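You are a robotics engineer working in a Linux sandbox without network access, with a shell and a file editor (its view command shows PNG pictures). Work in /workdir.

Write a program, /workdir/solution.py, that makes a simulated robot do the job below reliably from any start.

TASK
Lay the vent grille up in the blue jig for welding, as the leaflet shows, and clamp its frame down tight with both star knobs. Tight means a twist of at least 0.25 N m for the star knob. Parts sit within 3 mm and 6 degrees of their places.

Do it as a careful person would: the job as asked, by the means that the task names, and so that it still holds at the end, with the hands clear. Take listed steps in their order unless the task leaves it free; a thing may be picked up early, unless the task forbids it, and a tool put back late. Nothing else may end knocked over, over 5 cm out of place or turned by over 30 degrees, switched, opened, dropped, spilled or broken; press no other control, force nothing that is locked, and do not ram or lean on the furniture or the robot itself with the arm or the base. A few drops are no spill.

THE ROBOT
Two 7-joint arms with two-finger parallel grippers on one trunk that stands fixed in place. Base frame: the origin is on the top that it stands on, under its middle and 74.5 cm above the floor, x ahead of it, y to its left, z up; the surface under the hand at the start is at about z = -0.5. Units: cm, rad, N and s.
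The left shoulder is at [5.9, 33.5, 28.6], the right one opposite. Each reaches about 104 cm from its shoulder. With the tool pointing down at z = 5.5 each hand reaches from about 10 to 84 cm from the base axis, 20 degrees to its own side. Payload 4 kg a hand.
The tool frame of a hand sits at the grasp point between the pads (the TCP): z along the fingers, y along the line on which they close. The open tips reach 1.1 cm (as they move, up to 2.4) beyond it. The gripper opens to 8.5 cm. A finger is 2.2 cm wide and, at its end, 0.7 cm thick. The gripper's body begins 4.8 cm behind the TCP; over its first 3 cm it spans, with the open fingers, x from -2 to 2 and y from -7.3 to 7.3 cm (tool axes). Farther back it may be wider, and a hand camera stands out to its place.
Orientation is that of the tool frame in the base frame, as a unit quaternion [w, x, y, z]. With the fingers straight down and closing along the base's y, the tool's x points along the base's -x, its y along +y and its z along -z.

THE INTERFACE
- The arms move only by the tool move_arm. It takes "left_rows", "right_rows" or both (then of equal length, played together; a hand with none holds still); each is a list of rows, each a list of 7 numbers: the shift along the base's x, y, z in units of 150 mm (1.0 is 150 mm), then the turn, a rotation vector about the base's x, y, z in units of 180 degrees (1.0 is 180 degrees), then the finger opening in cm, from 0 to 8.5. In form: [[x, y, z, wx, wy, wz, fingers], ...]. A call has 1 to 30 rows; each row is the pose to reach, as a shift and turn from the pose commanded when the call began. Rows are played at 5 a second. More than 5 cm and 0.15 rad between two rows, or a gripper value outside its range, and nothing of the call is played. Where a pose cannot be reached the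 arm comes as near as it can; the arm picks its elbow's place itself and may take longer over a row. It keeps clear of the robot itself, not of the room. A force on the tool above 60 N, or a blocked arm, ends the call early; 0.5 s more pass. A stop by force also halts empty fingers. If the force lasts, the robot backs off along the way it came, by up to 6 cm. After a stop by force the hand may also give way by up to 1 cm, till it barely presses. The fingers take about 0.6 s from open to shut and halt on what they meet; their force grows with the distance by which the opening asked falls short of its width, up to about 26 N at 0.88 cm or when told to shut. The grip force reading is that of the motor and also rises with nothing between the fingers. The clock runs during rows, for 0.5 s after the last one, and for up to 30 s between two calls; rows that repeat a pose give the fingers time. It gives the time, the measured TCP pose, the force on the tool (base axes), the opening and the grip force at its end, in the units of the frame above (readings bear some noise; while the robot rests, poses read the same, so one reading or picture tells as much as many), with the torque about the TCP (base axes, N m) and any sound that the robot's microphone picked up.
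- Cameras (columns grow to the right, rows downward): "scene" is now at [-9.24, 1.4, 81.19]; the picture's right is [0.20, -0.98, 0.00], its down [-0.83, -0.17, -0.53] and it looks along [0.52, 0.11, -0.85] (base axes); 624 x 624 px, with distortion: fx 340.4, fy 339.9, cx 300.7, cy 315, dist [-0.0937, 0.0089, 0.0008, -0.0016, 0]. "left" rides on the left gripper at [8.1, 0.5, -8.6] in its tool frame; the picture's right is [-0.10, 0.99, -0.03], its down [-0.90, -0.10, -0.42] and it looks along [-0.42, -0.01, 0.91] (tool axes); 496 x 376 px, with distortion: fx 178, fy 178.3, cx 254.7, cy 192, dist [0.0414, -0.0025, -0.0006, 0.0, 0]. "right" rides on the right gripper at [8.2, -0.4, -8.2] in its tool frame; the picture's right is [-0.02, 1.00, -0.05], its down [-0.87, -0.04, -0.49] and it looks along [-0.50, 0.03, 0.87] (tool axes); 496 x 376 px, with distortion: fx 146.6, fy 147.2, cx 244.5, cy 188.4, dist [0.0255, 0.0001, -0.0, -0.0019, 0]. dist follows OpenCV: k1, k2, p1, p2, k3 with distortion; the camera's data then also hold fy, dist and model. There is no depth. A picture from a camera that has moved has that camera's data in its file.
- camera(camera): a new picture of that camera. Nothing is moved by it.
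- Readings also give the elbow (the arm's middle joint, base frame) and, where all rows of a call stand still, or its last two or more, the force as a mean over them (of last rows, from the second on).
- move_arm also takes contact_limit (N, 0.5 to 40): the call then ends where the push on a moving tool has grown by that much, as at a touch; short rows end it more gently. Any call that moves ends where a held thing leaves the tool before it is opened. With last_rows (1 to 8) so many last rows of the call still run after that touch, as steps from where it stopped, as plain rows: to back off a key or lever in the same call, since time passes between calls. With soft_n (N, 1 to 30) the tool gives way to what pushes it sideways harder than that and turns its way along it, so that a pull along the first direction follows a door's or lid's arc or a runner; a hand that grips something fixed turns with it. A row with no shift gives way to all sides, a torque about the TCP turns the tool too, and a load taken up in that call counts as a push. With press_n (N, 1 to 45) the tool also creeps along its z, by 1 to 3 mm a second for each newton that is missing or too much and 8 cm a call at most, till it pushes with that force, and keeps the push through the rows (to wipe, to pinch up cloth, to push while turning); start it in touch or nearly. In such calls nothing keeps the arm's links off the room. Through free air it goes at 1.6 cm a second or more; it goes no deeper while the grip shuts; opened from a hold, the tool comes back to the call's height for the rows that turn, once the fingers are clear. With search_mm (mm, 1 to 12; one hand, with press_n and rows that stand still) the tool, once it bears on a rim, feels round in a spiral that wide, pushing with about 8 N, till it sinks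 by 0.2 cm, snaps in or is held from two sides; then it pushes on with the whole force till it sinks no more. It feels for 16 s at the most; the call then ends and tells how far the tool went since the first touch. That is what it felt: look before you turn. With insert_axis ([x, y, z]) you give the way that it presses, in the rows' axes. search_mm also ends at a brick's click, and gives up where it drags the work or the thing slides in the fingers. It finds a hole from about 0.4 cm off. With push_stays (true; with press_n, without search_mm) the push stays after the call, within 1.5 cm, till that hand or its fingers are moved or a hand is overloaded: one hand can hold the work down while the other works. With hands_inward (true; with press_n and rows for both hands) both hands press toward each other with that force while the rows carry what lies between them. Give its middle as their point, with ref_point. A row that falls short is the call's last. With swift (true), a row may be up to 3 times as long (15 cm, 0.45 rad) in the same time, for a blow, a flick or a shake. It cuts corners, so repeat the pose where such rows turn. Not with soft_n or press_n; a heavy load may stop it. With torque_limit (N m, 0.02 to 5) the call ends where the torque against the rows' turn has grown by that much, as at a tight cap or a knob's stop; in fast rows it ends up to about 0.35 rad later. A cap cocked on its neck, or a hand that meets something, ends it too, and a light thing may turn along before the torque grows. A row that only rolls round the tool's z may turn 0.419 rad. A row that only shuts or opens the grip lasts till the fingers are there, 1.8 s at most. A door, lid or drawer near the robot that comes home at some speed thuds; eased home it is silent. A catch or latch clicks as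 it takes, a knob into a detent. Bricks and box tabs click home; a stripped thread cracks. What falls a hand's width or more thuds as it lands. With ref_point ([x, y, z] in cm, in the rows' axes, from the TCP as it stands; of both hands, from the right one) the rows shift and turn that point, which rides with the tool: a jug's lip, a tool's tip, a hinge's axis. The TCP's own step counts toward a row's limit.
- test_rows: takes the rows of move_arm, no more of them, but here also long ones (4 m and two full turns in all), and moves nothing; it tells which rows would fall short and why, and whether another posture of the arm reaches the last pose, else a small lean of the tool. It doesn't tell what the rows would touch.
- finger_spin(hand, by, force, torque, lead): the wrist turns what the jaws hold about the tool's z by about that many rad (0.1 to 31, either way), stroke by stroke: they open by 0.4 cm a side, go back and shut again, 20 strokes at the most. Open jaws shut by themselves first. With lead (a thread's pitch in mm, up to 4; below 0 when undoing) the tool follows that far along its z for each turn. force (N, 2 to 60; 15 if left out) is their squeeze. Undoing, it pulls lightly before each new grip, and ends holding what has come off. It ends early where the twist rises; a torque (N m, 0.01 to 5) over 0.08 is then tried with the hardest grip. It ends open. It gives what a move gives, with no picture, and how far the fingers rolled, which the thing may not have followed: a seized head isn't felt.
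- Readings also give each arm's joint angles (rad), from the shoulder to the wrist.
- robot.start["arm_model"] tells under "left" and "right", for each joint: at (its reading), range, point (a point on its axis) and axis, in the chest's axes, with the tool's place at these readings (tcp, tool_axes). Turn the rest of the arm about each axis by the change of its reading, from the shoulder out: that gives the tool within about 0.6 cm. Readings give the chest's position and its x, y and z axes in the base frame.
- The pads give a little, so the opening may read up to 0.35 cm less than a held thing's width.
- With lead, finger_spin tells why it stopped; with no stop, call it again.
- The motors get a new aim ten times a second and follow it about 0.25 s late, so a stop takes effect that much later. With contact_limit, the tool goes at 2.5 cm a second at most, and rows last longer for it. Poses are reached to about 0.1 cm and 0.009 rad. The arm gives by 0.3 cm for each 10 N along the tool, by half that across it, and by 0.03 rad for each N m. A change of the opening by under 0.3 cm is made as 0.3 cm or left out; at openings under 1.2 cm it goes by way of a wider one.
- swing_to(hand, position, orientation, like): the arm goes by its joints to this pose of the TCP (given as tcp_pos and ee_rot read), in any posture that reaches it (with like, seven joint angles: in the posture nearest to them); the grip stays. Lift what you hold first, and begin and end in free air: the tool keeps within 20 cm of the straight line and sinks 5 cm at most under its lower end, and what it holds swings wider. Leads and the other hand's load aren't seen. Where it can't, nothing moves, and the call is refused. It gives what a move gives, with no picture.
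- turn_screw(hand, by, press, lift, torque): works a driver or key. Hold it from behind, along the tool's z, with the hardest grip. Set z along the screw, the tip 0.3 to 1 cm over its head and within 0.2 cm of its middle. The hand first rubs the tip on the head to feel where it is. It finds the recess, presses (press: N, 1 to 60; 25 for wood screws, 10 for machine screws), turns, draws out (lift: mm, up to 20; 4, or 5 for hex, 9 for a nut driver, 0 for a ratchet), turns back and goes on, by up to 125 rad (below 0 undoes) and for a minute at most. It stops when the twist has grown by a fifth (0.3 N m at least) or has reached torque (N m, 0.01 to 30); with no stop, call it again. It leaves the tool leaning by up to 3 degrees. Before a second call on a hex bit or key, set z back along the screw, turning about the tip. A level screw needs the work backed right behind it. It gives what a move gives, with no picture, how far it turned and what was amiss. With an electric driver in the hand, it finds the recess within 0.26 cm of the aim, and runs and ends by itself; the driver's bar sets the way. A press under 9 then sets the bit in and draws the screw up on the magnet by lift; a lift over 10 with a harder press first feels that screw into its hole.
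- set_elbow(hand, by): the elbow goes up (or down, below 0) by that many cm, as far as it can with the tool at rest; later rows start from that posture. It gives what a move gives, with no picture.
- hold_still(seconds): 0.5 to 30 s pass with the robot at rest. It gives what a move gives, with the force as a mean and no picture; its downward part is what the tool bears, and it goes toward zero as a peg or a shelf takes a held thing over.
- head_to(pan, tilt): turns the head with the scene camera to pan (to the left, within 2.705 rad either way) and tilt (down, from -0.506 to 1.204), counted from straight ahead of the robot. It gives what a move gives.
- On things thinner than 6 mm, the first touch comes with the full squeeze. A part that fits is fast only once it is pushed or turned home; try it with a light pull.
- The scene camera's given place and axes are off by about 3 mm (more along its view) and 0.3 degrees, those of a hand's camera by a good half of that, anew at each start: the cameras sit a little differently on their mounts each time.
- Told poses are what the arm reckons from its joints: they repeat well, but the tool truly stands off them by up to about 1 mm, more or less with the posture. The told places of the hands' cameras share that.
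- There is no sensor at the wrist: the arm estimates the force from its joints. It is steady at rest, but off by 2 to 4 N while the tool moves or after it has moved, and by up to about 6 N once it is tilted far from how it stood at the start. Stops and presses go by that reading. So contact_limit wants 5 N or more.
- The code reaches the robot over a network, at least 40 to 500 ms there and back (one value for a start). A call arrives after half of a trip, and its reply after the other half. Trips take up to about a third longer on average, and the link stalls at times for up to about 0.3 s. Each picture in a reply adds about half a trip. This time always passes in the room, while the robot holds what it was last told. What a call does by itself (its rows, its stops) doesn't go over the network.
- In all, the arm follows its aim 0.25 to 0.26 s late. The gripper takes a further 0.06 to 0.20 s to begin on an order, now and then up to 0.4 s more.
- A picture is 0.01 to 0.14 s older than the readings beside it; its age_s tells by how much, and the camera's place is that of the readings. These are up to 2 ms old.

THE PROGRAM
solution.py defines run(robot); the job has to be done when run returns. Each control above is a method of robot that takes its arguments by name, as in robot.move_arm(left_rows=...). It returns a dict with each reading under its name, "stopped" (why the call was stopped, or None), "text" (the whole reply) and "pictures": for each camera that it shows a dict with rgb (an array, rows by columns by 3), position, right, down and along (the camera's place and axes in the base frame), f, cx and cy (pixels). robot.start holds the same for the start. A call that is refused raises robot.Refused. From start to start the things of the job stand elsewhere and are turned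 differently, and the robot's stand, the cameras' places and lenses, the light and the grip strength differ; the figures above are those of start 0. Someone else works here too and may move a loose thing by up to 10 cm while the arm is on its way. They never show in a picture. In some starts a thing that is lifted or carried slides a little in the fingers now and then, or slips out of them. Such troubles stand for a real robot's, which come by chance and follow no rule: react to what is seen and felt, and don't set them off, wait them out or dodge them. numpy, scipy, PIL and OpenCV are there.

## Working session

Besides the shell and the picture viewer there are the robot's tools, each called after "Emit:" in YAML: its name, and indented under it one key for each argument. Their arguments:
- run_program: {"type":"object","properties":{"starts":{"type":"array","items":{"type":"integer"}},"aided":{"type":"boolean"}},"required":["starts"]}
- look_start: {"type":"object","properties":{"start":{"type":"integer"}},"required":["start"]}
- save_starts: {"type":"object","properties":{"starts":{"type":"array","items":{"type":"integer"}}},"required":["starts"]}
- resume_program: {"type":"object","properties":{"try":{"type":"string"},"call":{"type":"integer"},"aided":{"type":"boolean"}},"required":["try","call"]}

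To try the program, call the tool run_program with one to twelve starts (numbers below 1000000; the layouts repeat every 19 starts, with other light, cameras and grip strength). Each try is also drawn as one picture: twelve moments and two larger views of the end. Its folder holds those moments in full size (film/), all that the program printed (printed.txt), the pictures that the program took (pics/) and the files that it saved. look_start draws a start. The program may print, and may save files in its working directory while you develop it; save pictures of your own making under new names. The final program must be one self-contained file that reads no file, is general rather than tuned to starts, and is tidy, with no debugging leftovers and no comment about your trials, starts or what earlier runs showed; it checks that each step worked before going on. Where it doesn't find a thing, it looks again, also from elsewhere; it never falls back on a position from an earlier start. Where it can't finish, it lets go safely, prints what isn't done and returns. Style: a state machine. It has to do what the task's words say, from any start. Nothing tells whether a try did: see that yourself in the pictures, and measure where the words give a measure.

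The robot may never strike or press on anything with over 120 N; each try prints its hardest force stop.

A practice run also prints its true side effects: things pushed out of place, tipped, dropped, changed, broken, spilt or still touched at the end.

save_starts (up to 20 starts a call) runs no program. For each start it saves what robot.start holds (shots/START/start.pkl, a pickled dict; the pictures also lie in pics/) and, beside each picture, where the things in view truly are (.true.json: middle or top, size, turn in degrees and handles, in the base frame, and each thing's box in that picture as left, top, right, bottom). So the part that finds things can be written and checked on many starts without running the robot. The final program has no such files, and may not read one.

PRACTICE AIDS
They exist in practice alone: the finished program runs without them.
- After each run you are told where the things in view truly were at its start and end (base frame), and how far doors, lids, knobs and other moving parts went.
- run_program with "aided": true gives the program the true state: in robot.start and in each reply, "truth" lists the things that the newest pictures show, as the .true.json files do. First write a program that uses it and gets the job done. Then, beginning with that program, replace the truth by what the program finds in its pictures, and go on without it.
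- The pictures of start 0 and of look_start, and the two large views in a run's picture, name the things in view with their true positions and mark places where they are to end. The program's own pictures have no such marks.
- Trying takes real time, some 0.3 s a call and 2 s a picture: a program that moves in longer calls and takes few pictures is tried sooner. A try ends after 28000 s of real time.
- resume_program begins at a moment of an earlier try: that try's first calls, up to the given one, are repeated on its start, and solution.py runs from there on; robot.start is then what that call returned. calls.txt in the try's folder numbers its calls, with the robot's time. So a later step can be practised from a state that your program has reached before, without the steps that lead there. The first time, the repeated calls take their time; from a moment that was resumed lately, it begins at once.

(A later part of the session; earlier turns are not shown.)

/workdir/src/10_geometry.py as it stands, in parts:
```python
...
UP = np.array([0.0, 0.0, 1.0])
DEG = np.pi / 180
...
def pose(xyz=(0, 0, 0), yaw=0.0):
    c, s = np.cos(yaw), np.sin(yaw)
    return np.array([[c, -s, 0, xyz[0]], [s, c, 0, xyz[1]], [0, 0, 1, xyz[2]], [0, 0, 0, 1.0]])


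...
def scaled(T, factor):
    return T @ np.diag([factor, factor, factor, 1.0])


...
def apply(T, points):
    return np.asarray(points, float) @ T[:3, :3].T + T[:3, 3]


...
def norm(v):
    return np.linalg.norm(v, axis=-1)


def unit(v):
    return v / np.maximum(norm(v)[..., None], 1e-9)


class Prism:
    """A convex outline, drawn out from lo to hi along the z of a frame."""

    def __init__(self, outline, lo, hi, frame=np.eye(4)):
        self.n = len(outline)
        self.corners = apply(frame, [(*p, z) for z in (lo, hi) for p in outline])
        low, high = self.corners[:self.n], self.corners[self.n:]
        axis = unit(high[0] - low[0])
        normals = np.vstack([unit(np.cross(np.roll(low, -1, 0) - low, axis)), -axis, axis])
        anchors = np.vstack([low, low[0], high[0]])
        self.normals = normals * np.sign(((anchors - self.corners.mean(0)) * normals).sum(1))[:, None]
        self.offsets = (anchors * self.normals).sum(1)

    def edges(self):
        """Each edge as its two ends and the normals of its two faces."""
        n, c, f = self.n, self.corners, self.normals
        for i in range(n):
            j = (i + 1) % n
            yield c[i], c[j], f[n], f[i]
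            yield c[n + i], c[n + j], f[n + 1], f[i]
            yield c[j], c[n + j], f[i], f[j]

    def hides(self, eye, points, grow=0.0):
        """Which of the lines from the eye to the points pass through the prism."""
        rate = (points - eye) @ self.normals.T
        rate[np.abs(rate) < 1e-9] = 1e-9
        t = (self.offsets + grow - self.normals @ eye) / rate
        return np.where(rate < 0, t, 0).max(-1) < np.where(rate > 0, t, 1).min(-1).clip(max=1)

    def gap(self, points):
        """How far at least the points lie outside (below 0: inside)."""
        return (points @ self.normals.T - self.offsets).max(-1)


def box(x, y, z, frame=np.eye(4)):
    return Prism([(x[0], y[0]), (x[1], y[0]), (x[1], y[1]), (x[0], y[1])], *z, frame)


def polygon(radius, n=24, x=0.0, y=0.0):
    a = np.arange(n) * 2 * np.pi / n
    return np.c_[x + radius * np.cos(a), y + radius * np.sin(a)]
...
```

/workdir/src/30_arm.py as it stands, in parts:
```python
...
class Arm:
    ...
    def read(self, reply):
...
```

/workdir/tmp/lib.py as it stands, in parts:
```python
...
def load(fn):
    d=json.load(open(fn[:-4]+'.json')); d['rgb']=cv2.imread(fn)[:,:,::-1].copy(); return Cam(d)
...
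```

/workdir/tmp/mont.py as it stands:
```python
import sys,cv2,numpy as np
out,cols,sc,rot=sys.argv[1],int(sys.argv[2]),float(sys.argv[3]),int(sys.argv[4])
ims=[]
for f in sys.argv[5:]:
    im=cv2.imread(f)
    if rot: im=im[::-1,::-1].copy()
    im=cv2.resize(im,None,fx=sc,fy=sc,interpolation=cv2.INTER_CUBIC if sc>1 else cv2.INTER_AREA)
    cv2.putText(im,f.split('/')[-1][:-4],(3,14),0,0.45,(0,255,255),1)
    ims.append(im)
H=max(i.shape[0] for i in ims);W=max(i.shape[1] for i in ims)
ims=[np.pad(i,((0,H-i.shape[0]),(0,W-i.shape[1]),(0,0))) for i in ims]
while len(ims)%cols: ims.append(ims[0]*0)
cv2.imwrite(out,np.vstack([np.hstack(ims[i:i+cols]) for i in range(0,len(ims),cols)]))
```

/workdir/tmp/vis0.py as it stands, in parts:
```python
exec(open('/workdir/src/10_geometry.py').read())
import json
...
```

View /workdir/tmp/o.png

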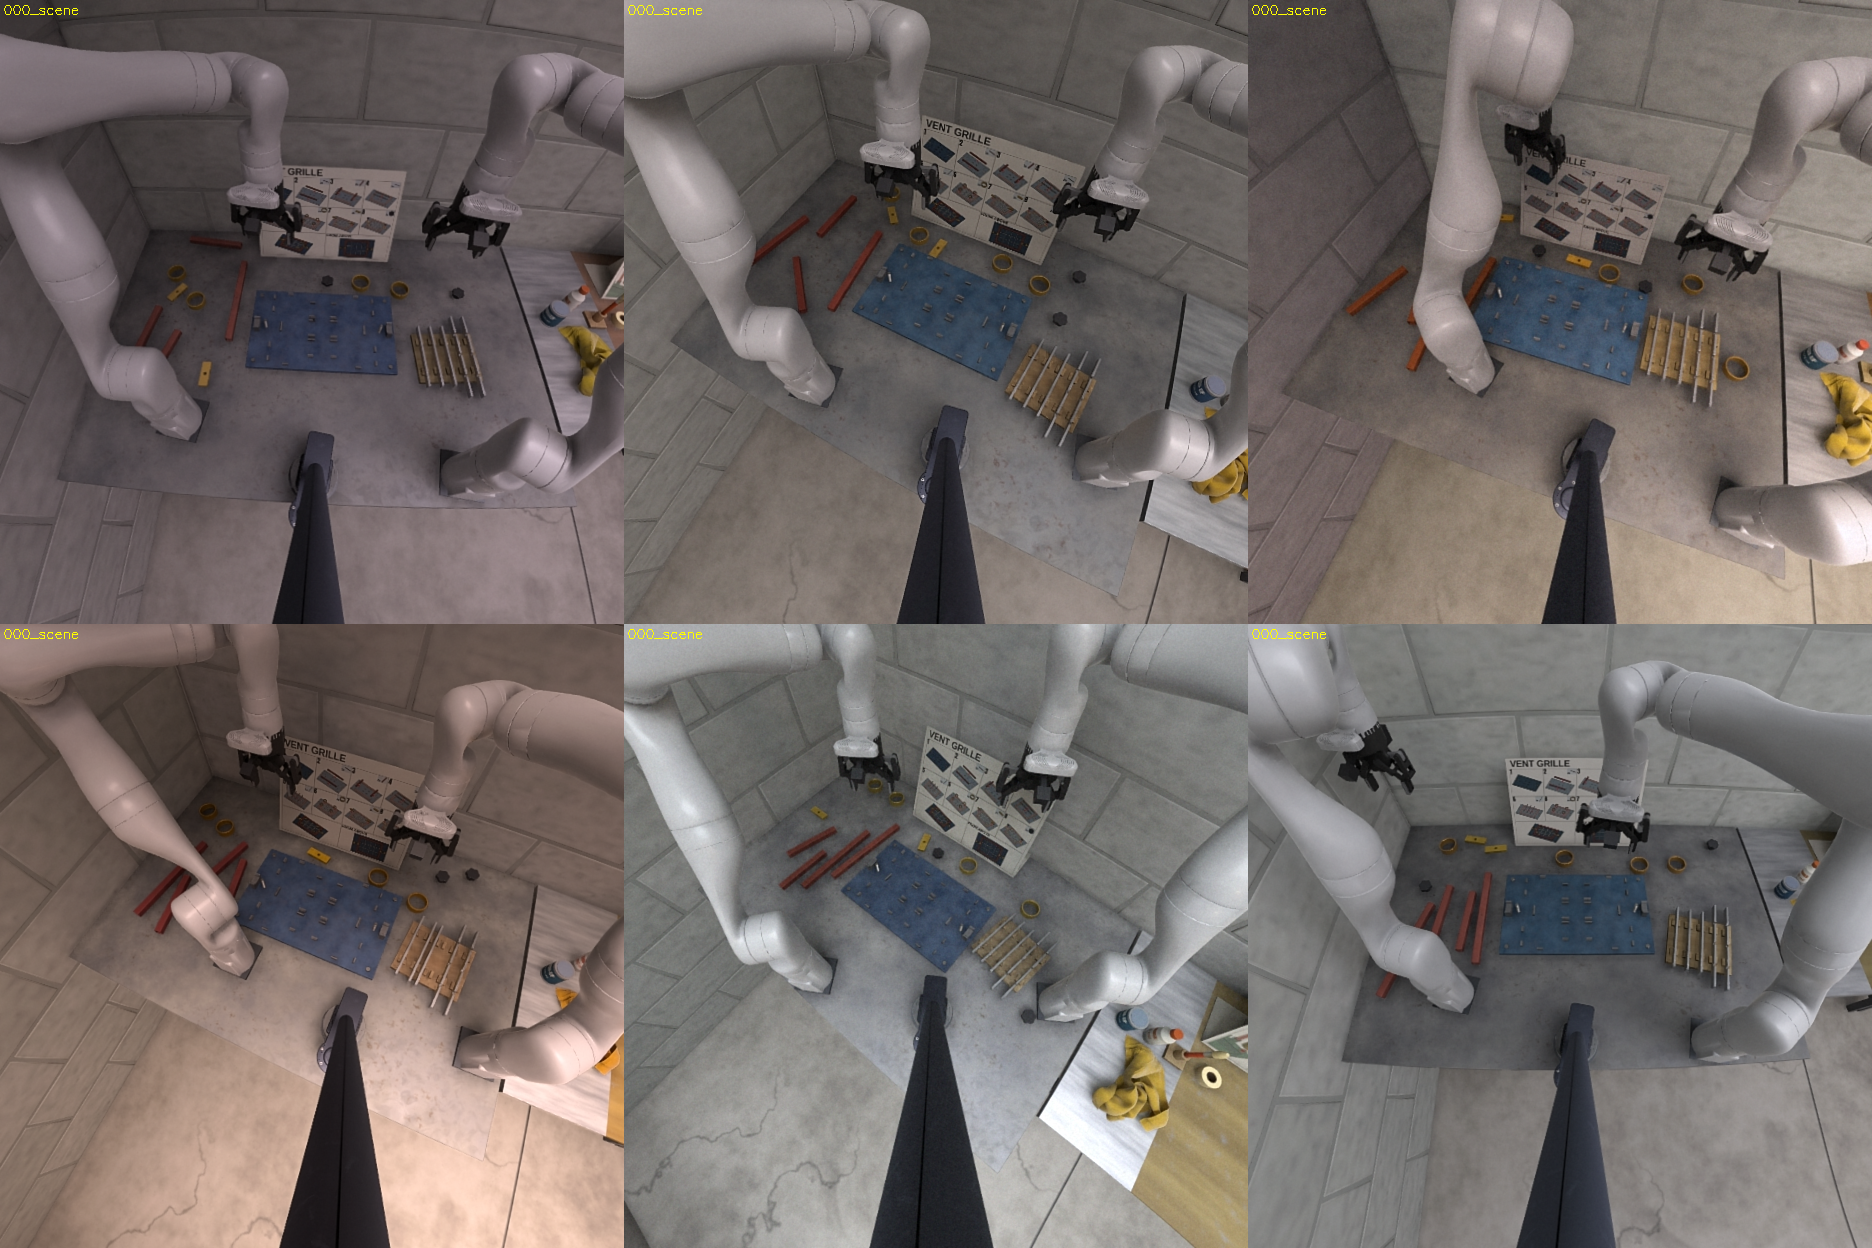

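```bash
cd /workdir; python3 tmp/mont.py tmp/o.png 3 1 0 runs/003_start1/pics/0{17,19,22,29,36,43}_right.png runs/005_start1/pics/0{06,21,42}_right.png 2>&1 | tail -1; ls runs/003_start1/pics | grep png | tr '\n' ' '; python3 -c "
import json
L=json.load(open('tmp/layouts.json'))
print(type(L)); k=L[1] if isinstance(L,list) else L['1']; print(k)"
```

```text
000_left.png 000_right.png 000_scene.png 004_right.png 006_right.png 008_right.png 010_right.png 013_right.png 015_right.png 017_right.png 019_right.png 022_right.png 024_right.png 027_right.png 029_right.png 032_right.png 034_right.png 036_right.png 039_right.png 041_right.png 043_right.png <class 'dict'>
{'jig': [34.867645263671875, 9.106554985046387, -11.277698516845703, 0.9758620689655173, -0.1], 'things': [{'name': 'long frame tube', 'centre': [39.3, 35.4, 0.9], 'size': [28.3, 1.9, 1.9], 'yaw': -7.0, 'tilt': 0, 'foot_top_z': [-0.1, 1.8], 'box': [203, 230, 259, 312]}, {'name': 'short frame tube', 'centre': [30.4, 48.9, 0.9], 'size': [18.0, 1.9, 1.9], 'yaw': -148.0, 'tilt': 0, 'foot_top_z': [-0.1, 1.8], 'box': [168, 256, 184, 314]}, {'name': 'long notched bar', 'centre': [19.6, -24.1, 2.0], 'size': [24.2, 0.5, 1.9], 'yaw': 162.0, 'tilt': 0, 'foot_top_z': [1.1, 3.0], 'box': [418, 351, 465, 439]}, {'name': 'clamp bar', 'centre': [52.7, 15.6, 0.4], 'size': [6.8, 2.3, 1.0], 'yaw': -16.0, 'tilt': 0, 'foot_top_z': [-0.1, 0.9], 'box': [305, 239, 324, 258]}, {'name': 'long frame tube', 'centre': [40.3, 63.5, 0.9], 'size': [28.3, 1.9, 1.9], 'yaw': 156.0, 'tilt': 0, 'foot_top_z': [-0.1, 1.8], 'box': [128, 215, 186, 266]}, {'name': 'short frame tube', 'centre': [56.5, 48.8, 0.9], 'size': [18.0, 1.9, 1.9], 'yaw': 166.0, 'tilt': 0, 'foot_top_z': [-0.1, 1.8], 'box': [192, 195, 233, 239]}, {'name': 'long notched bar', 'centre':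 [18.5, -27.4, 2.0], 'size': [24.2, 0.5, 1.9], 'yaw': 162.0, 'tilt': 0, 'foot_top_z': [1.1, 3.0], 'box': [432, 358, 478, 448]}, {'name': 'clamp bar', 'centre': [61.5, 32.4, 0.4], 'size': [6.8, 2.3, 1.0], 'yaw': 28.0, 'tilt': 0, 'foot_top_z': [-0.1, 0.9], 'box': [263, 206, 274, 225]}, {'name': 'short notched bar', 'centre': [22.9, -14.1, 2.0], 'size': [18.0, 0.5, 1.9], 'yaw': 162.0, 'tilt': 0, 'foot_top_z': [1.1, 3.0], 'box': [384, 339, 421, 401]}, {'name': 'short notched bar', 'centre': [21.8, -17.4, 2.0], 'size': [18.0, 0.5, 1.9], 'yaw': 162.0, 'tilt': 0, 'foot_top_z': [1.1, 3.0], 'box': [397, 345, 433, 410]}, {'name': 'short notched bar', 'centre': [20.7, -20.7, 2.0], 'size': [18.0, 0.5, 1.9], 'yaw': 162.0, 'tilt': 0, 'foot_top_z': [1.1, 3.0], 'box': [411, 353, 447, 418]}, {'name': 'gilt ring', 'centre': [69.8, 35.7, 0.9], 'size': [5.5, 5.5, 1.9], 'yaw': 179.0, 'tilt': 0, 'foot_top_z': [-0.1, 1.8], 'box': [260, 187, 277, 202]}, {'name': 'gilt ring', 'centre': [55.4, 22.0, 0.9], 'size': [5.5, 5.5, 1.9], 'yaw': 116.0, 'tilt': 0, 'foot_top_z': [-0.1, 1.8], 'box': [286, 227, 305, 245]}, {'name': 'gilt ring', 'centre': [52.2, -3.2, 0.9], 'size': [5.5, 5.5, 1.9], 'yaw': 35.0, 'tilt': 0, 'foot_top_z': [-0.1, 1.8], 'box': [368, 254, 388, 275]}, {'name': 'gilt ring', 'centre': [48.0, -14.3, 0.9], 'size': [5.5, 5.5, 1.9], 'yaw': 8.0, 'tilt': 0, 'foot_top_z': [-0.1, 1.8], 'box': [404, 276, 426, 296]}, {'name': 'star knob', 'centre': [53.6, -24.7, 1.1], 'size': [3.9, 3.5, 2.4], 'yaw': -59.0, 'tilt': 0, 'foot_top_z': [-0.1, 2.3], 'box': [449, 270, 463, 284]}]}
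```

View /workdir/tmp/o.png

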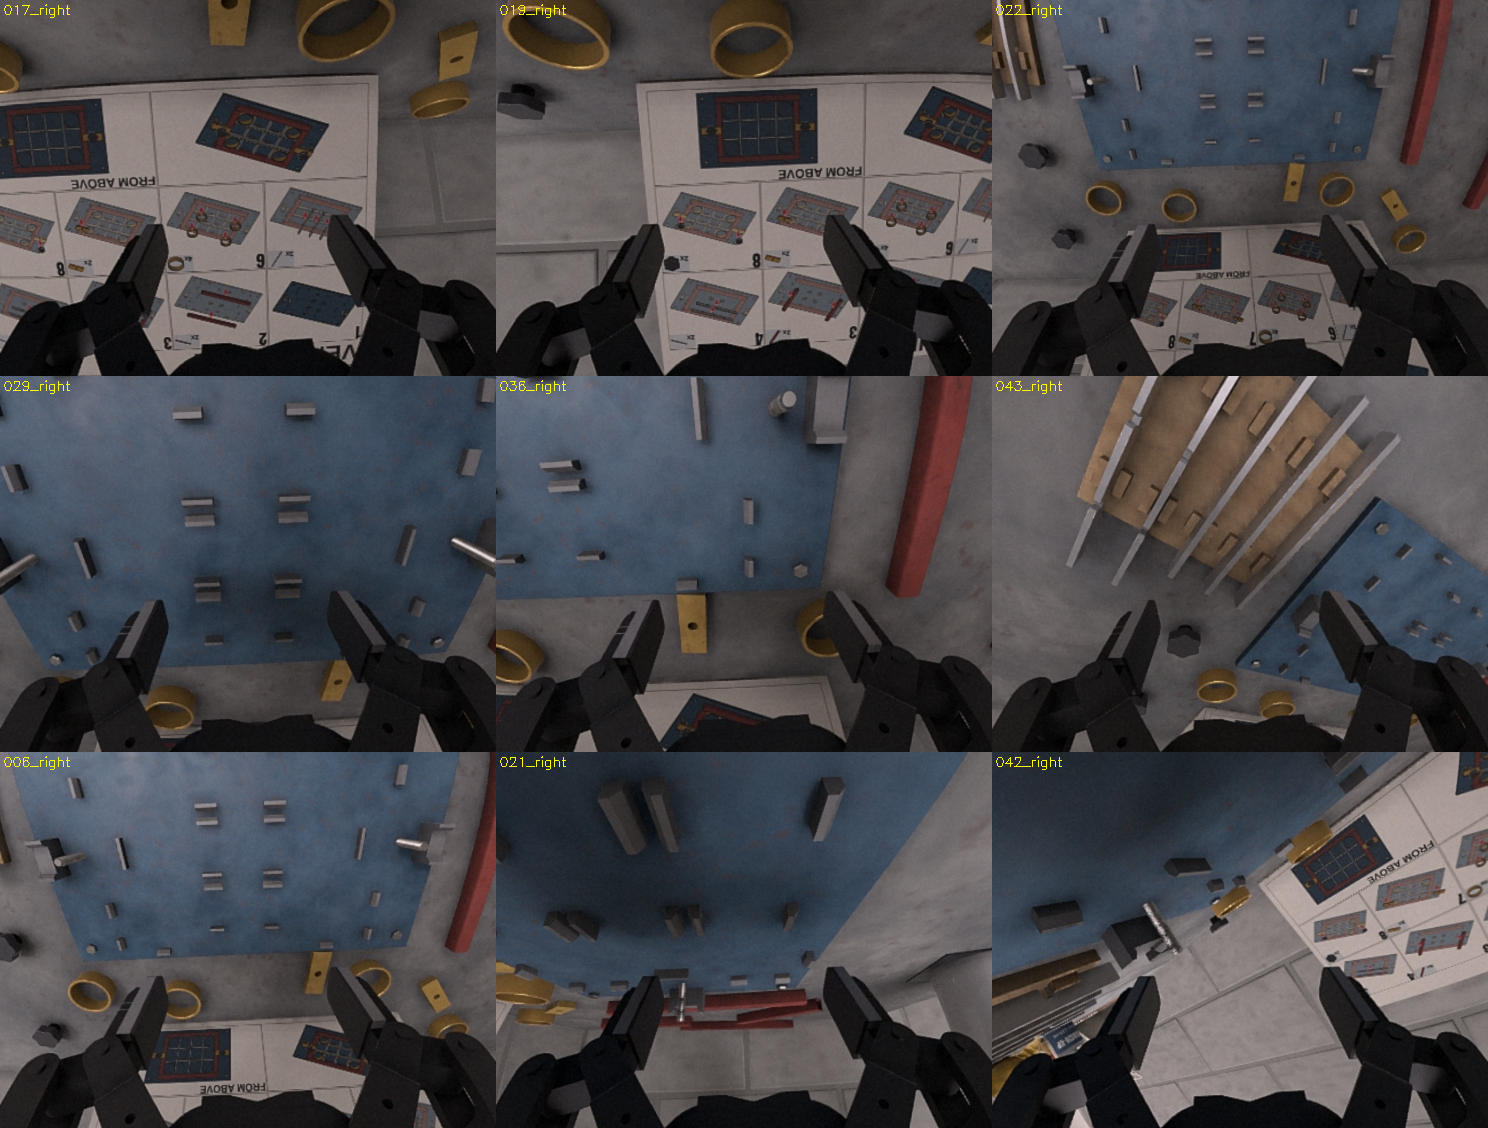

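```bash
cd /workdir; python3 - <<'EOF'
s=open('src/10_geometry.py').read()
i=s.index('class Prism:')
s=s[:i]+'''class Prism:
    """An outline, drawn out from lo to hi along the z of a frame. hides and gap need it convex."""

    def __init__(self, outline, lo, hi, frame=np.eye(4), hole=False):
        self.made_of = outline, lo, hi, frame, hole
        self.n = len(outline)
        self.corners = apply(frame, [(*p, z) for z in (lo, hi) for p in outline])
        low, high = self.corners[:self.n], self.corners[self.n:]
        axis, sides = unit(high[0] - low[0]), np.roll(low, -1, 0) - low
        sense = np.sign(np.cross(low, sides).sum(0) @ axis) * (-1 if hole else 1)
        self.normals = np.vstack([sense * unit(np.cross(sides, axis)), -axis, axis])
        self.offsets = (np.vstack([low, low[0], high[0]]) * self.normals).sum(1)

    def at(self, T):
        outline, lo, hi, frame, hole = self.made_of
        return Prism(outline, lo, hi, T @ frame, hole)

    def edges(self):
        """Each edge as its two ends and the normals of its two faces."""
        n, c, f = self.n, self.corners, self.normals
        for i in range(n):
            j = (i + 1) % n
            yield c[i], c[j], f[n], f[i]
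            yield c[n + i], c[n + j], f[n + 1], f[i]
            yield c[j], c[n + j], f[i], f[j]

    def hides(self, eye, points, grow=0.0):
        """Which of the lines from the eye to the points pass through the prism."""
        rate = (points - eye) @ self.normals.T
        rate[np.abs(rate) < 1e-9] = 1e-9
        t = (self.offsets + grow - self.normals @ eye) / rate
        return np.where(rate < 0, t, 0).max(-1) < np.where(rate > 0, t, 1).min(-1).clip(max=1)

    def gap(self, points):
        """How far at least the points lie outside (below 0: inside)."""
        return (points @ self.normals.T - self.offsets).max(-1)


def box(x, y, z, frame=np.eye(4)):
    """A box from its spans; a single number spans as far to either side."""
    x, y, z = [(-span, span) if np.isscalar(span) else span for span in (x, y, z)]
    return Prism([(x[0], y[0]), (x[1], y[0]), (x[1], y[1]), (x[0], y[1])], *z, frame)


def polygon(radius, n=24, x=0.0, y=0.0):
    a = np.arange(n) * 2 * np.pi / n
    return np.c_[x + radius * np.cos(a), y + radius * np.sin(a)]


def axes(x, y, z):
    T = np.eye(4)
    T[:3, :3] = np.transpose([x, y, z])
    return T


def clearance(balls, solids):
    """The least gap between balls (x, y, z, radius) and solids."""
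    return min([(solid.gap(balls[..., :3]) - balls[..., 3]).min() for solid in solids], default=np.inf)


class Shape:
    """Convex solids, with points along the drawn edges to be matched to pictures."""

    def __init__(self, scale, solids, drawn=None, spacing=0.25):
        grown = scaled(np.eye(4), scale)
        self.solids = [solid.at(grown) for solid in solids]
        rows = []
        for a, b, n1, n2 in (edge for prism in drawn or solids for edge in prism.at(grown).edges()):
            length = norm(b - a)
            count = int(np.ceil(length / spacing / np.clip(np.sqrt(length / 4), 0.5, 2.5)))
            rows += [(a + (b - a) * (k + 0.5) / count, unit(b - a), n1, n2) for k in range(count)]
        self.points, self.tangents, self.face1, self.face2 = np.array(rows).transpose(1, 0, 2)
'''
open('src/10_geometry.py','w').write(s)
EOF
cat > src/20_kit.py <<'EOF'


# ---------------------------------------------------------------- the kit
# Nominal sizes in cm; the kit's true scale is measured on the jig. The jig's frame lies in the middle of
# the plate's top, with x across the plate, away from the robot, and y along it.

PLATE = np.array([12.91, 20.92])
PLATE_THICKNESS = 1.0
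STUD_AT, STUD_HEIGHT = 16.55, 3.8
SIDEWAYS = axes((1, 0, 0), (0, 0, 1), (0, 1, 0))

# Stops, mirrored into all quarters: the axis that they face, the face's place and back, their middle and length.
STOPS = [(0, 3.5, 1, 3.2, 2.0), (0, 2.9, -1, 3.2, 2.0), (0, 9.3, -1, 3.2, 1.6), (0, 11.4, 1, 10.0, 1.6),
         (1, 14.6, 1, 10.4, 1.6), (1, 14.6, 1, 6.0, 1.6), (1, 12.5, -1, 0.0, 3.0)]


def jig_shape(scale):
    solids = [box(*PLATE, (-PLATE_THICKNESS, 0))]
    for side in (1, -1):
        for axis, face, back, middle, length in STOPS:
            profile = [(face, 0), (face + back * 0.6, 0), (face + back * 0.6, 0.9), (face + back * 0.3, 0.9), (face, 0.5)]
            frame = axes(side * np.eye(3)[axis], UP, np.eye(3)[1 - axis])
            solids += [Prism(profile, at - length / 2, at + length / 2, frame) for at in {middle, -middle}]
        heel = pose((0, side * 19.15, 0))
        solids += [box(1.88, 0.8, (0, 2), heel), box((1.25, 1.88), 0.8, (2, 2.7), heel),
                   box((-1.88, -1.25), 0.8, (2, 2.7), heel), Prism(polygon(0.4, 12, 0, side * STUD_AT), 0, STUD_HEIGHT)]
    return Shape(scale, solids)


def tube_solids(length):
    return [box(length / 2, 1, 1)], None


def bar_solids(length, notches, up):
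    """A flat bar on edge, notched to half its height from above (up = 1) or from below (up = -1)."""
    ends = [-length / 2] + [at + side * 0.3 for at in notches for side in (-1, 1)] + [length / 2]
    outline = [(ends[-1], up), (ends[-1], -up), (ends[0], -up), (ends[0], up)]
    for at in notches:
        outline += [(at + x, up * z) for x, z in ((-0.55, 1), (-0.3, 0.7), (-0.3, 0), (0.3, 0), (0.3, 0.7), (0.55, 1))]
    teeth = [box(span, 0.25, (0, up)) for span in zip(ends[::2], ends[1::2])]
    return [box(length / 2, 0.25, (-up, 0))] + teeth, [Prism(outline, -0.25, 0.25, SIDEWAYS)]


def ring_solids():
    outer, inner = polygon(2.82, 18), polygon(2.58, 18)
    wall = [Prism([outer[i - 1], outer[i], inner[i], inner[i - 1]], -0.95, 0.95) for i in range(18)]
    return wall, [Prism(polygon(2.83, 36), -0.95, 0.95), Prism(polygon(2.53, 36), -0.95, 0.95, hole=True)]


def clamp_solids():
    body = box(3.5, 1.2, 0.5)
    return [body], [body, Prism(polygon(0.48, 18), -0.5, 0.5, hole=True)]


def knob_solids():
    hub = Prism(polygon(0.9, 12), -1.25, 0.1)
    star = polygon(1.86 + 0.14 * np.cos(np.arange(48) * np.pi / 4), 48)
    return [hub, Prism(polygon(1.72, 12), 0.1, 1.25)], [hub, Prism(star, 0.1, 1.25)]


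class Kind:
    """One sort of part: its looks, how often it repeats in a full turn, and its seats in the jig."""

    def __init__(self, scale, name, colour, size, solids, turns, seats):
        self.name, self.colour, self.turns = name, colour, turns
        self.sort = name.split()[-1]
        self.half = np.array(size) * scale / 2
        self.shape = Shape(scale, *solids)
        self.round = turns > 2
        self.hull = Prism(polygon(self.half[0], 16), -self.half[2], self.half[2]) if self.round else box(*self.half)
        self.seats = [pose(np.array(seat[:3]) * scale, seat[3] * DEG) for seat in seats]


def kit(scale):
    """The parts in the leaflet's order."""
    both = (1, -1)
    return [Kind(scale, *row) for row in (
        ('long tube', 'red', (29.1, 2, 2), tube_solids(29.1), 2, [(s * 10.35, 0, 1, 90) for s in both]),
        ('short tube', 'red', (18.58, 2, 2), tube_solids(18.58), 2, [(0, s * 13.55, 1, 0) for s in both]),
        ('long bar', 'steel', (24.9, 0.5, 2), bar_solids(24.9, (-6.4, 0, 6.4), 1), 2, [(s * 3.2, 0, 1, 90) for s in both]),
        ('short bar', 'steel', (18.5, 0.5, 2), bar_solids(18.5, (-3.2, 3.2), -1), 2, [(0, y, 1, 0) for y in (0, 6.4, -6.4)]),
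        ('ring', 'gold', (5.65, 5.65, 2), ring_solids(), 24, [(s * 6.4, t * 9.6, 1, 0) for s in both for t in both]),
        ('clamp', 'gold', (7, 2.4, 1), clamp_solids(), 2, [(0, s * STUD_AT, 2.5, 90) for s in both]),
        ('knob', 'dark', (4, 4, 2.5), knob_solids(), 6, [(0, s * STUD_AT, 4.25, 0) for s in both]))]
EOF
python3 - <<'EOF'
import pickle,numpy as np
s=pickle.load(open('/workdir/shots/1/start.pkl','rb'))
print(s.keys()); print(s['arm_model']['left']); print(s['arm_model']['right']['range'])
print({k:(v if k!='rgb' else v.shape) for k,v in s['pictures']['left'].items()})
EOF
```

```text
dict_keys(['stopped', 'text', 'clock', 'left_tcp_pos', 'left_ee_rot', 'left_wrist_force', 'left_torque', 'left_opening', 'left_finger_force', 'left_joint angles', 'left_elbow', 'right_tcp_pos', 'right_ee_rot', 'right_wrist_force', 'right_torque', 'right_opening', 'right_finger_force', 'right_joint angles', 'right_elbow', 'chest position', 'chest axes', 'head pan, tilt', 'pictures', 'arm_model'])
{'at': [-0.21764, 0.23038, -0.67684, 1.70327, 0.15115, 1.26065, 2.64854], 'range': [[-3.05433, 3.05433], [-2.19911, 2.19911], [-3.05433, 3.05433], [0.03491, 2.53073], [-3.05433, 3.05433], [-2.04204, 2.04204], [-3.05433, 3.05433]], 'point': [[6.0, 33.0, -12.83], [5.88, 33.52, 0.0], [10.44, 35.18, 20.49], [14.86, 35.65, 41.06], [32.07, 25.7, 34.79], [40.95, 20.91, 31.56], [40.95, 20.9, 14.81]], 'axis': [[0.0, 0.0, -1.0], [-0.2159, 0.9764, 0.0], [0.223, 0.0493, 0.9736], [0.427, 0.8929, -0.143], [0.8392, -0.4502, -0.3051], [0.4729, 0.8811, 0.0004], [0.0003, 0.0003, -1.0]], 'slides': [False, False, False, False, False, False, False], 'tcp': [40.96, 20.91, 0.61], 'tool_axes': [[-1.0, -0.0006, -0.0003], [-0.0006, 1.0, 0.0003], [0.0003, 0.0003, -1.0]]}
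[[-3.05433, 3.05433], [-2.19911, 2.19911], [-3.05433, 3.05433], [0.03491, 2.53073], [-3.05433, 3.05433], [-2.04204, 2.04204], [-3.05433, 3.05433]]
{'position': array([33.19, 21.26, 37.62]), 'right': array([-0.0125,  0.9999,  0.0065]), 'down': array([0.9199, 0.009 , 0.392 ]), 'along': array([ 0.392 ,  0.0108, -0.92  ]), 'f': 179.8, 'cx': 247.9, 'cy': 188.2, 'fy': 180.0, 'dist': array([ 0.0099, -0.0004,  0.0011, -0.0003,  0.    ]), 'model': 'radial', 'age_s': 0.029, 'rgb': (376, 496, 3)}
```

```bash
cd /workdir; python3 - <<'EOF'
import json,numpy as np
L=json.load(open('tmp/layouts.json'))
for k,d in L.items():
    x,y,a,s,z=d['jig']; a=np.radians(a); R=np.array([[np.cos(a),np.sin(a)],[-np.sin(a),np.cos(a)]])
    f=lambda p:(R@(np.array(p[:2])-[x,y])).round(0)
    print(k,np.round(d['jig'],2),'Lbase',f((6,33)),'Rbase',f((6,-33)),'mast',f((0,0)))
    print('    ',[(t['name'][:1]+t['name'].split()[-1][:2],*[int(v) for v in f(t['centre'])],int((t['yaw']-np.degrees(a)+90)%180-90)) for t in d['things']])
EOF
```

```text
0 [37.27  5.02  8.76  0.94 -0.5 ] Lbase [-27.  32.] Rbase [-37. -33.] mast [-38.   1.]
     [('ltu', 9, 24, 0), ('stu', 31, 35, 83), ('lba', -7, -37, 3), ('cba', 10, 43, -33), ('ltu', -9, 49, -8), ('stu', -11, 41, -15), ('lba', -7, -40, 3), ('cba', -15, 29, 0), ('sba', -7, -27, 2), ('sba', -7, -30, 3), ('sba', -7, -34, 3), ('gri', 14, -23, -55), ('gri', 16, -12, -54), ('gri', 7, 36, 69), ('gri', 17, 44, 47), ('skn', 14, -41, -9)]
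1 [ 34.87   9.11 -11.28   0.98  -0.1 ] Lbase [-33.  18.] Rbase [-20. -47.] mast [-32. -16.]
     [('ltu', -1, 27, 4), ('stu', -12, 38, 43), ('lba', -8, -36, -6), ('cba', 16, 10, -4), ('ltu', -5, 54, -12), ('stu', 13, 43, -2), ('lba', -9, -39, -6), ('cba', 22, 28, 39), ('sba', -7, -25, -6), ('sba', -8, -29, -6), ('sba', -8, -32, -6), ('gri', 29, 33, 10), ('gri', 18, 17, -52), ('gri', 19, -9, 46), ('gri', 17, -20, 19), ('skn', 25, -29, -47)]
2 [ 34.86  -3.51 -14.09   0.96  -0.1 ] Lbase [-37.  28.] Rbase [-21. -36.] mast [-35.  -5.]
     [('ltu', -5, 26, 10), ('stu', -7, 41, -12), ('lba', -3, -41, 10), ('cba', 10, 40, -84), ('ltu', 3, 33, 8), ('stu', 1, 48, -10), ('lba', -3, -47, 13), ('cba', 20, 52, 34), ('sba', -5, -33, 9), ('sba', -4, -35, 10), ('sba', -4, -38, 10), ('gri', 10, -34, -82), ('gri', 28, -34, -75), ('gri', 17, -12, -22), ('gri', 15, 5, -69), ('skn', 14, 23, 79)]
3 [37.59  5.6  -3.47  1.   -0.4 ] Lbase [-33.  25.] Rbase [-29. -40.] mast [-37.  -8.]
     [('ltu', 0, 24, -9), ('stu', 6, 50, 18), ('lba', -10, -35, 16), ('cba', 20, 17, -66), ('ltu', 4, 30, 0), ('stu', 2, 34, 0), ('lba', -9, -39, 16), ('cba', 27, 42, 68), ('sba', -13, -25, 16), ('sba', -12, -28, 16), ('sba', -11, -32, 16), ('gri', 31, 28, 17), ('gri', 14, -38, 12), ('gri', 12, 43, 60), ('gri', 19, -13, -5), ('skn', 5, -29, 3)]
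4 [30.5  22.66 10.07  1.07 -0.3 ] Lbase [-22.  14.] Rbase [-34. -51.] mast [-34. -17.]
     [('ltu', -4, 25, -3), ('stu', -6, 39, 13), ('lba', -1, -38, 0), ('cba', 19, -1, 85), ('ltu', -11, 32, 4), ('stu', -9, 52, -22), ('lba', -1, -42, 0), ('cba', 29, 29, -74), ('sba', -1, -26, 0), ('sba', -1, -30, 0), ('sba', -1, -34, 0), ('gri', -2, -48, -38), ('gri', 21, -35, 27), ('gri', 17, -11, -81), ('gri', 21, 40, -4), ('skn', 15, -21, -50)]
5 [36.9  -2.48 12.72  1.06 -0.5 ] Lbase [-22.  41.] Rbase [-37. -23.] mast [-35.  11.]
     [('ltu', 1, 25, 3), ('stu', -5, 38, -11), ('lba', 2, -37, -7), ('cba', 11, 43, 52), ('ltu', 0, 29, 4), ('stu', 0, 52, -6), ('lba', 1, -41, -7), ('cba', -2, 45, 30), ('sba', 3, -26, -7), ('sba', 3, -28, -7), ('sba', 2, -33, -7), ('gri', 27, -44, -33), ('gri', 17, 18, -1), ('gri', 18, -15, -88), ('gri', 20, 5, 35), ('skn', 20, -30, -73)]
6 [36.02  3.54 -8.64  0.99 -1.  ] Lbase [-34.  25.] Rbase [-24. -41.] mast [-35.  -9.]
     [('ltu', -11, 23, 2), ('stu', -5, 41, -10), ('lba', -4, -37, 9), ('cba', 13, 40, -38), ('ltu', 6, 30, -11), ('stu', -24, 33, -10), ('lba', -3, -42, 10), ('cba', 1, 48, -11), ('sba', -6, -28, 10), ('sba', -5, -31, 10), ('sba', -5, -35, 10), ('gri', 17, -23, -78), ('gri', 26, -27, -45), ('gri', 16, -39, 10), ('gri', 17, 8, -74), ('skn', 17, -10, 1)]
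7 [ 36.31  11.24 -31.68   0.97  -0.7 ] Lbase [-37.   3.] Rbase [ -3. -54.] mast [-25. -29.]
     [('ltu', -8, 24, -9), ('stu', -3, 34, -5), ('lba', -6, -36, -18), ('cba', 4, 54, -18), ('ltu', -10, 30, -4), ('stu', -9, 41, -9), ('lba', -8, -39, -18), ('cba', -15, 49, 79), ('sba', -3, -26, -18), ('sba', -4, -29, -18), ('sba', -5, -30, -17), ('gri', 20, 9, 65), ('gri', 8, -51, 12), ('gri', 11, 43, -48), ('gri', 18, -12, 10), ('skn', 19, -2, 13)]
8 [ 33.17  -6.48 -11.31   0.98  -0.5 ] Lbase [-34.  33.] Rbase [-21. -31.] mast [-34.  -0.]
     [('ltu', -9, 21, 0), ('stu', -5, 37, 3), ('lba', -5, -39, -2), ('cba', 23, 38, 24), ('ltu', -2, 28, 0), ('stu', 11, 48, -68), ('lba', -5, -43, -2), ('cba', 2, 53, -44), ('sba', -4, -29, -2), ('sba', -4, -32, -2), ('sba', -4, -36, -2), ('gri', 18, 25, -56), ('gri', 21, -45, 12), ('gri', 30, 33, -10), ('gri', 18, 11, -33), ('skn', 21, -32, 48)]
9 [28.83 18.94 -1.37  1.06 -1.  ] Lbase [-23.  14.] Rbase [-22. -52.] mast [-28. -20.]
     [('ltu', -10, 25, 11), ('stu', 2, 33, -15), ('lba', -2, -40, -6), ('cba', 17, 7, 80), ('ltu', -9, 46, -8), ('stu', -16, 40, 8), ('lba', -3, -44, -6), ('cba', 4, 54, 8), ('sba', -1, -28, -6), ('sba', -2, -32, -6), ('sba', -2, -34, -6), ('gri', 19, 50, 32), ('gri', 15, 41, -45), ('gri', 17, -13, -77), ('gri', 13, -27, 10), ('skn', 25, -31, -14)]
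10 [ 32.74 -16.61 -10.09   1.04  -0.1 ] Lbase [-35.  44.] Rbase [-23. -21.] mast [-35.  11.]
     [('ltu', -12, 23, 2), ('stu', -7, 36, 11), ('lba', -2, -36, 5), ('cba', 18, 15, -2), ('ltu', 5, 29, 7), ('stu', -4, 44, 14), ('lba', -2, -40, 5), ('cba', 14, 39, -20), ('sba', -3, -25, 5), ('sba', -3, -29, 5), ('sba', -3, -31, 6), ('gri', 9, -49, 64), ('gri', -16, -47, 17), ('gri', 30, 36, -58), ('gri', 30, 26, 74), ('skn', 17, -6, -84)]
11 [ 36.78   3.63 -14.8    1.02  -0.4 ] Lbase [-37.  21.] Rbase [-20. -43.] mast [-35. -13.]
     [('ltu', -2, 25, -4), ('stu', -14, 39, -21), ('lba', 2, -43, 13), ('cba', 28, 35, -5), ('ltu', -6, 31, 1), ('stu', -13, 44, -16), ('lba', 2, -46, 12), ('cba', 16, 52, 62), ('sba', -1, -32, 13), ('sba', 0, -36, 13), ('sba', 1, -39, 13), ('gri', 17, -14, -29), ('gri', 18, -30, -37), ('gri', 20, 2, -1), ('gri', 18, 14, -31), ('skn', 9, 37, -22)]
12 [ 33.38   8.05 -32.26   0.99  -0.9 ] Lbase [-36.   6.] Rbase [ -1. -49.] mast [-24. -25.]
     [('ltu', 3, 25, -4), ('stu', -15, 36, -3), ('lba', 3, -35, -9), ('cba', 18, 12, 19), ('ltu', -5, 30, -1), ('stu', -6, 42, -14), ('lba', 2, -39, -9), ('cba', 5, 51, 89), ('sba', 5, -25, -9), ('sba', 4, -28, -9), ('sba', 3, -32, -9), ('gri', 19, -29, 21), ('gri', 27, 44, 82), ('gri', 19, -5, 29), ('gri', 27, 33, 64), ('skn', -9, -45, 2)]
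13 [36.57  6.57 10.99  1.04 -0.2 ] Lbase [-25.  32.] Rbase [-38. -33.] mast [-37.   1.]
     [('ltu', -2, 28, 0), ('stu', -3, 32, -3), ('lba', -12, -39, -12), ('cba', 28, 34, 79), ('ltu', -12, 48, -16), ('stu', -1, 40, -5), ('lba', -12, -42, -12), ('cba', 24, 26, -82), ('sba', -9, -28, -12), ('sba', -10, -32, -12), ('sba', -11, -35, -12), ('gri', 17, -21, 42), ('gri', 25, 43, -19), ('gri', 17, -33, 0), ('gri', 19, 3, -88), ('skn', 8, 47, -27)]
14 [ 39.15  13.57 -14.55   1.08  -0.1 ] Lbase [-37.  10.] Rbase [-20. -53.] mast [-34. -23.]
     [('ltu', 2, 26, -2), ('stu', -8, 36, -1), ('lba', -13, -39, -13), ('cba', 28, 36, -18), ('ltu', 0, 30, 0), ('stu', -7, 47, -28), ('lba', -14, -42, -13), ('cba', 8, 38, -42), ('sba', -11, -27, -13), ('sba', -12, -31, -13), ('sba', -12, -35, -13), ('gri', 10, -47, -13), ('gri', 13, 43, -55), ('gri', 21, 1, 14), ('gri', 25, -34, -12), ('skn', 16, 16, 58)]
15 [35.14  1.16  2.65  0.96 -0.9 ] Lbase [-28.  33.] Rbase [-31. -33.] mast [-35.   0.]
     [('ltu', -11, 22, 0), ('stu', -8, 36, 4), ('lba', 0, -41, 0), ('cba', 28, 34, 84), ('ltu', -7, 29, 5), ('stu', -10, 45, 36), ('lba', 1, -44, 0), ('cba', 0, 48, 83), ('sba', 1, -30, 0), ('sba', 1, -34, 0), ('sba', 1, -37, 0), ('gri', 31, -36, -16), ('gri', 15, 40, 75), ('gri', 17, 15, 86), ('gri', 27, -23, 58), ('skn', 15, 28, -49)]
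16 [35.55 -7.61 10.63  1.02 -0.6 ] Lbase [-22.  45.] Rbase [-34. -19.] mast [-34.  14.]
     [('ltu', 7, 24, 2), ('stu', -2, 36, -2), ('lba', 9, -39, -5), ('cba', -21, 33, -55), ('ltu', 3, 29, 3), ('stu', 18, 49, -8), ('lba', 8, -44, -5), ('cba', 5, 44, -49), ('sba', 9, -26, -3), ('sba', 9, -31, -5), ('sba', 9, -35, -5), ('gri', 29, -25, 64), ('gri', 13, 37, 4), ('gri', 17, -15, 81), ('gri', 18, 4, 59), ('skn', 18, -4, -8)]
17 [ 33.54 -15.2   -2.86   0.94  -0.7 ] Lbase [-30.  47.] Rbase [-27. -19.] mast [-34.  14.]
     [('ltu', 6, 53, -10), ('stu', -1, 24, 0), ('lba', -11, -39, 2), ('cba', 17, 19, -12), ('ltu', -12, 29, 17), ('stu', 3, 45, -2), ('lba', -11, -43, 2), ('cba', 18, 29, -15), ('sba', -11, -29, 2), ('sba', -11, -33, 2), ('sba', -11, -36, 2), ('gri', 28, 35, -5), ('gri', 25, -28, 49), ('gri', 9, 33, -47), ('gri', 18, -10, -61), ('skn', 14, -31, -18)]
18 [40.26 10.85 -9.46  1.03 -0.1 ] Lbase [-37.  16.] Rbase [-27. -49.] mast [-38. -17.]
     [('ltu', -3, 26, -3), ('stu', -2, 35, -8), ('lba', -6, -38, -1), ('cba', 20, 25, 49), ('ltu', -2, 30, -3), ('stu', -11, 44, 39), ('lba', -7, -42, -1), ('cba', 24, 35, 68), ('sba', -6, -27, -1), ('sba', -6, -31, -1), ('sba', -6, -34, -1), ('gri', 13, 42, 89), ('gri', 4, -48, -34), ('gri', 11, -27, -48), ('gri', 29, 32, -4), ('skn', 28, -40, -87)]
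```

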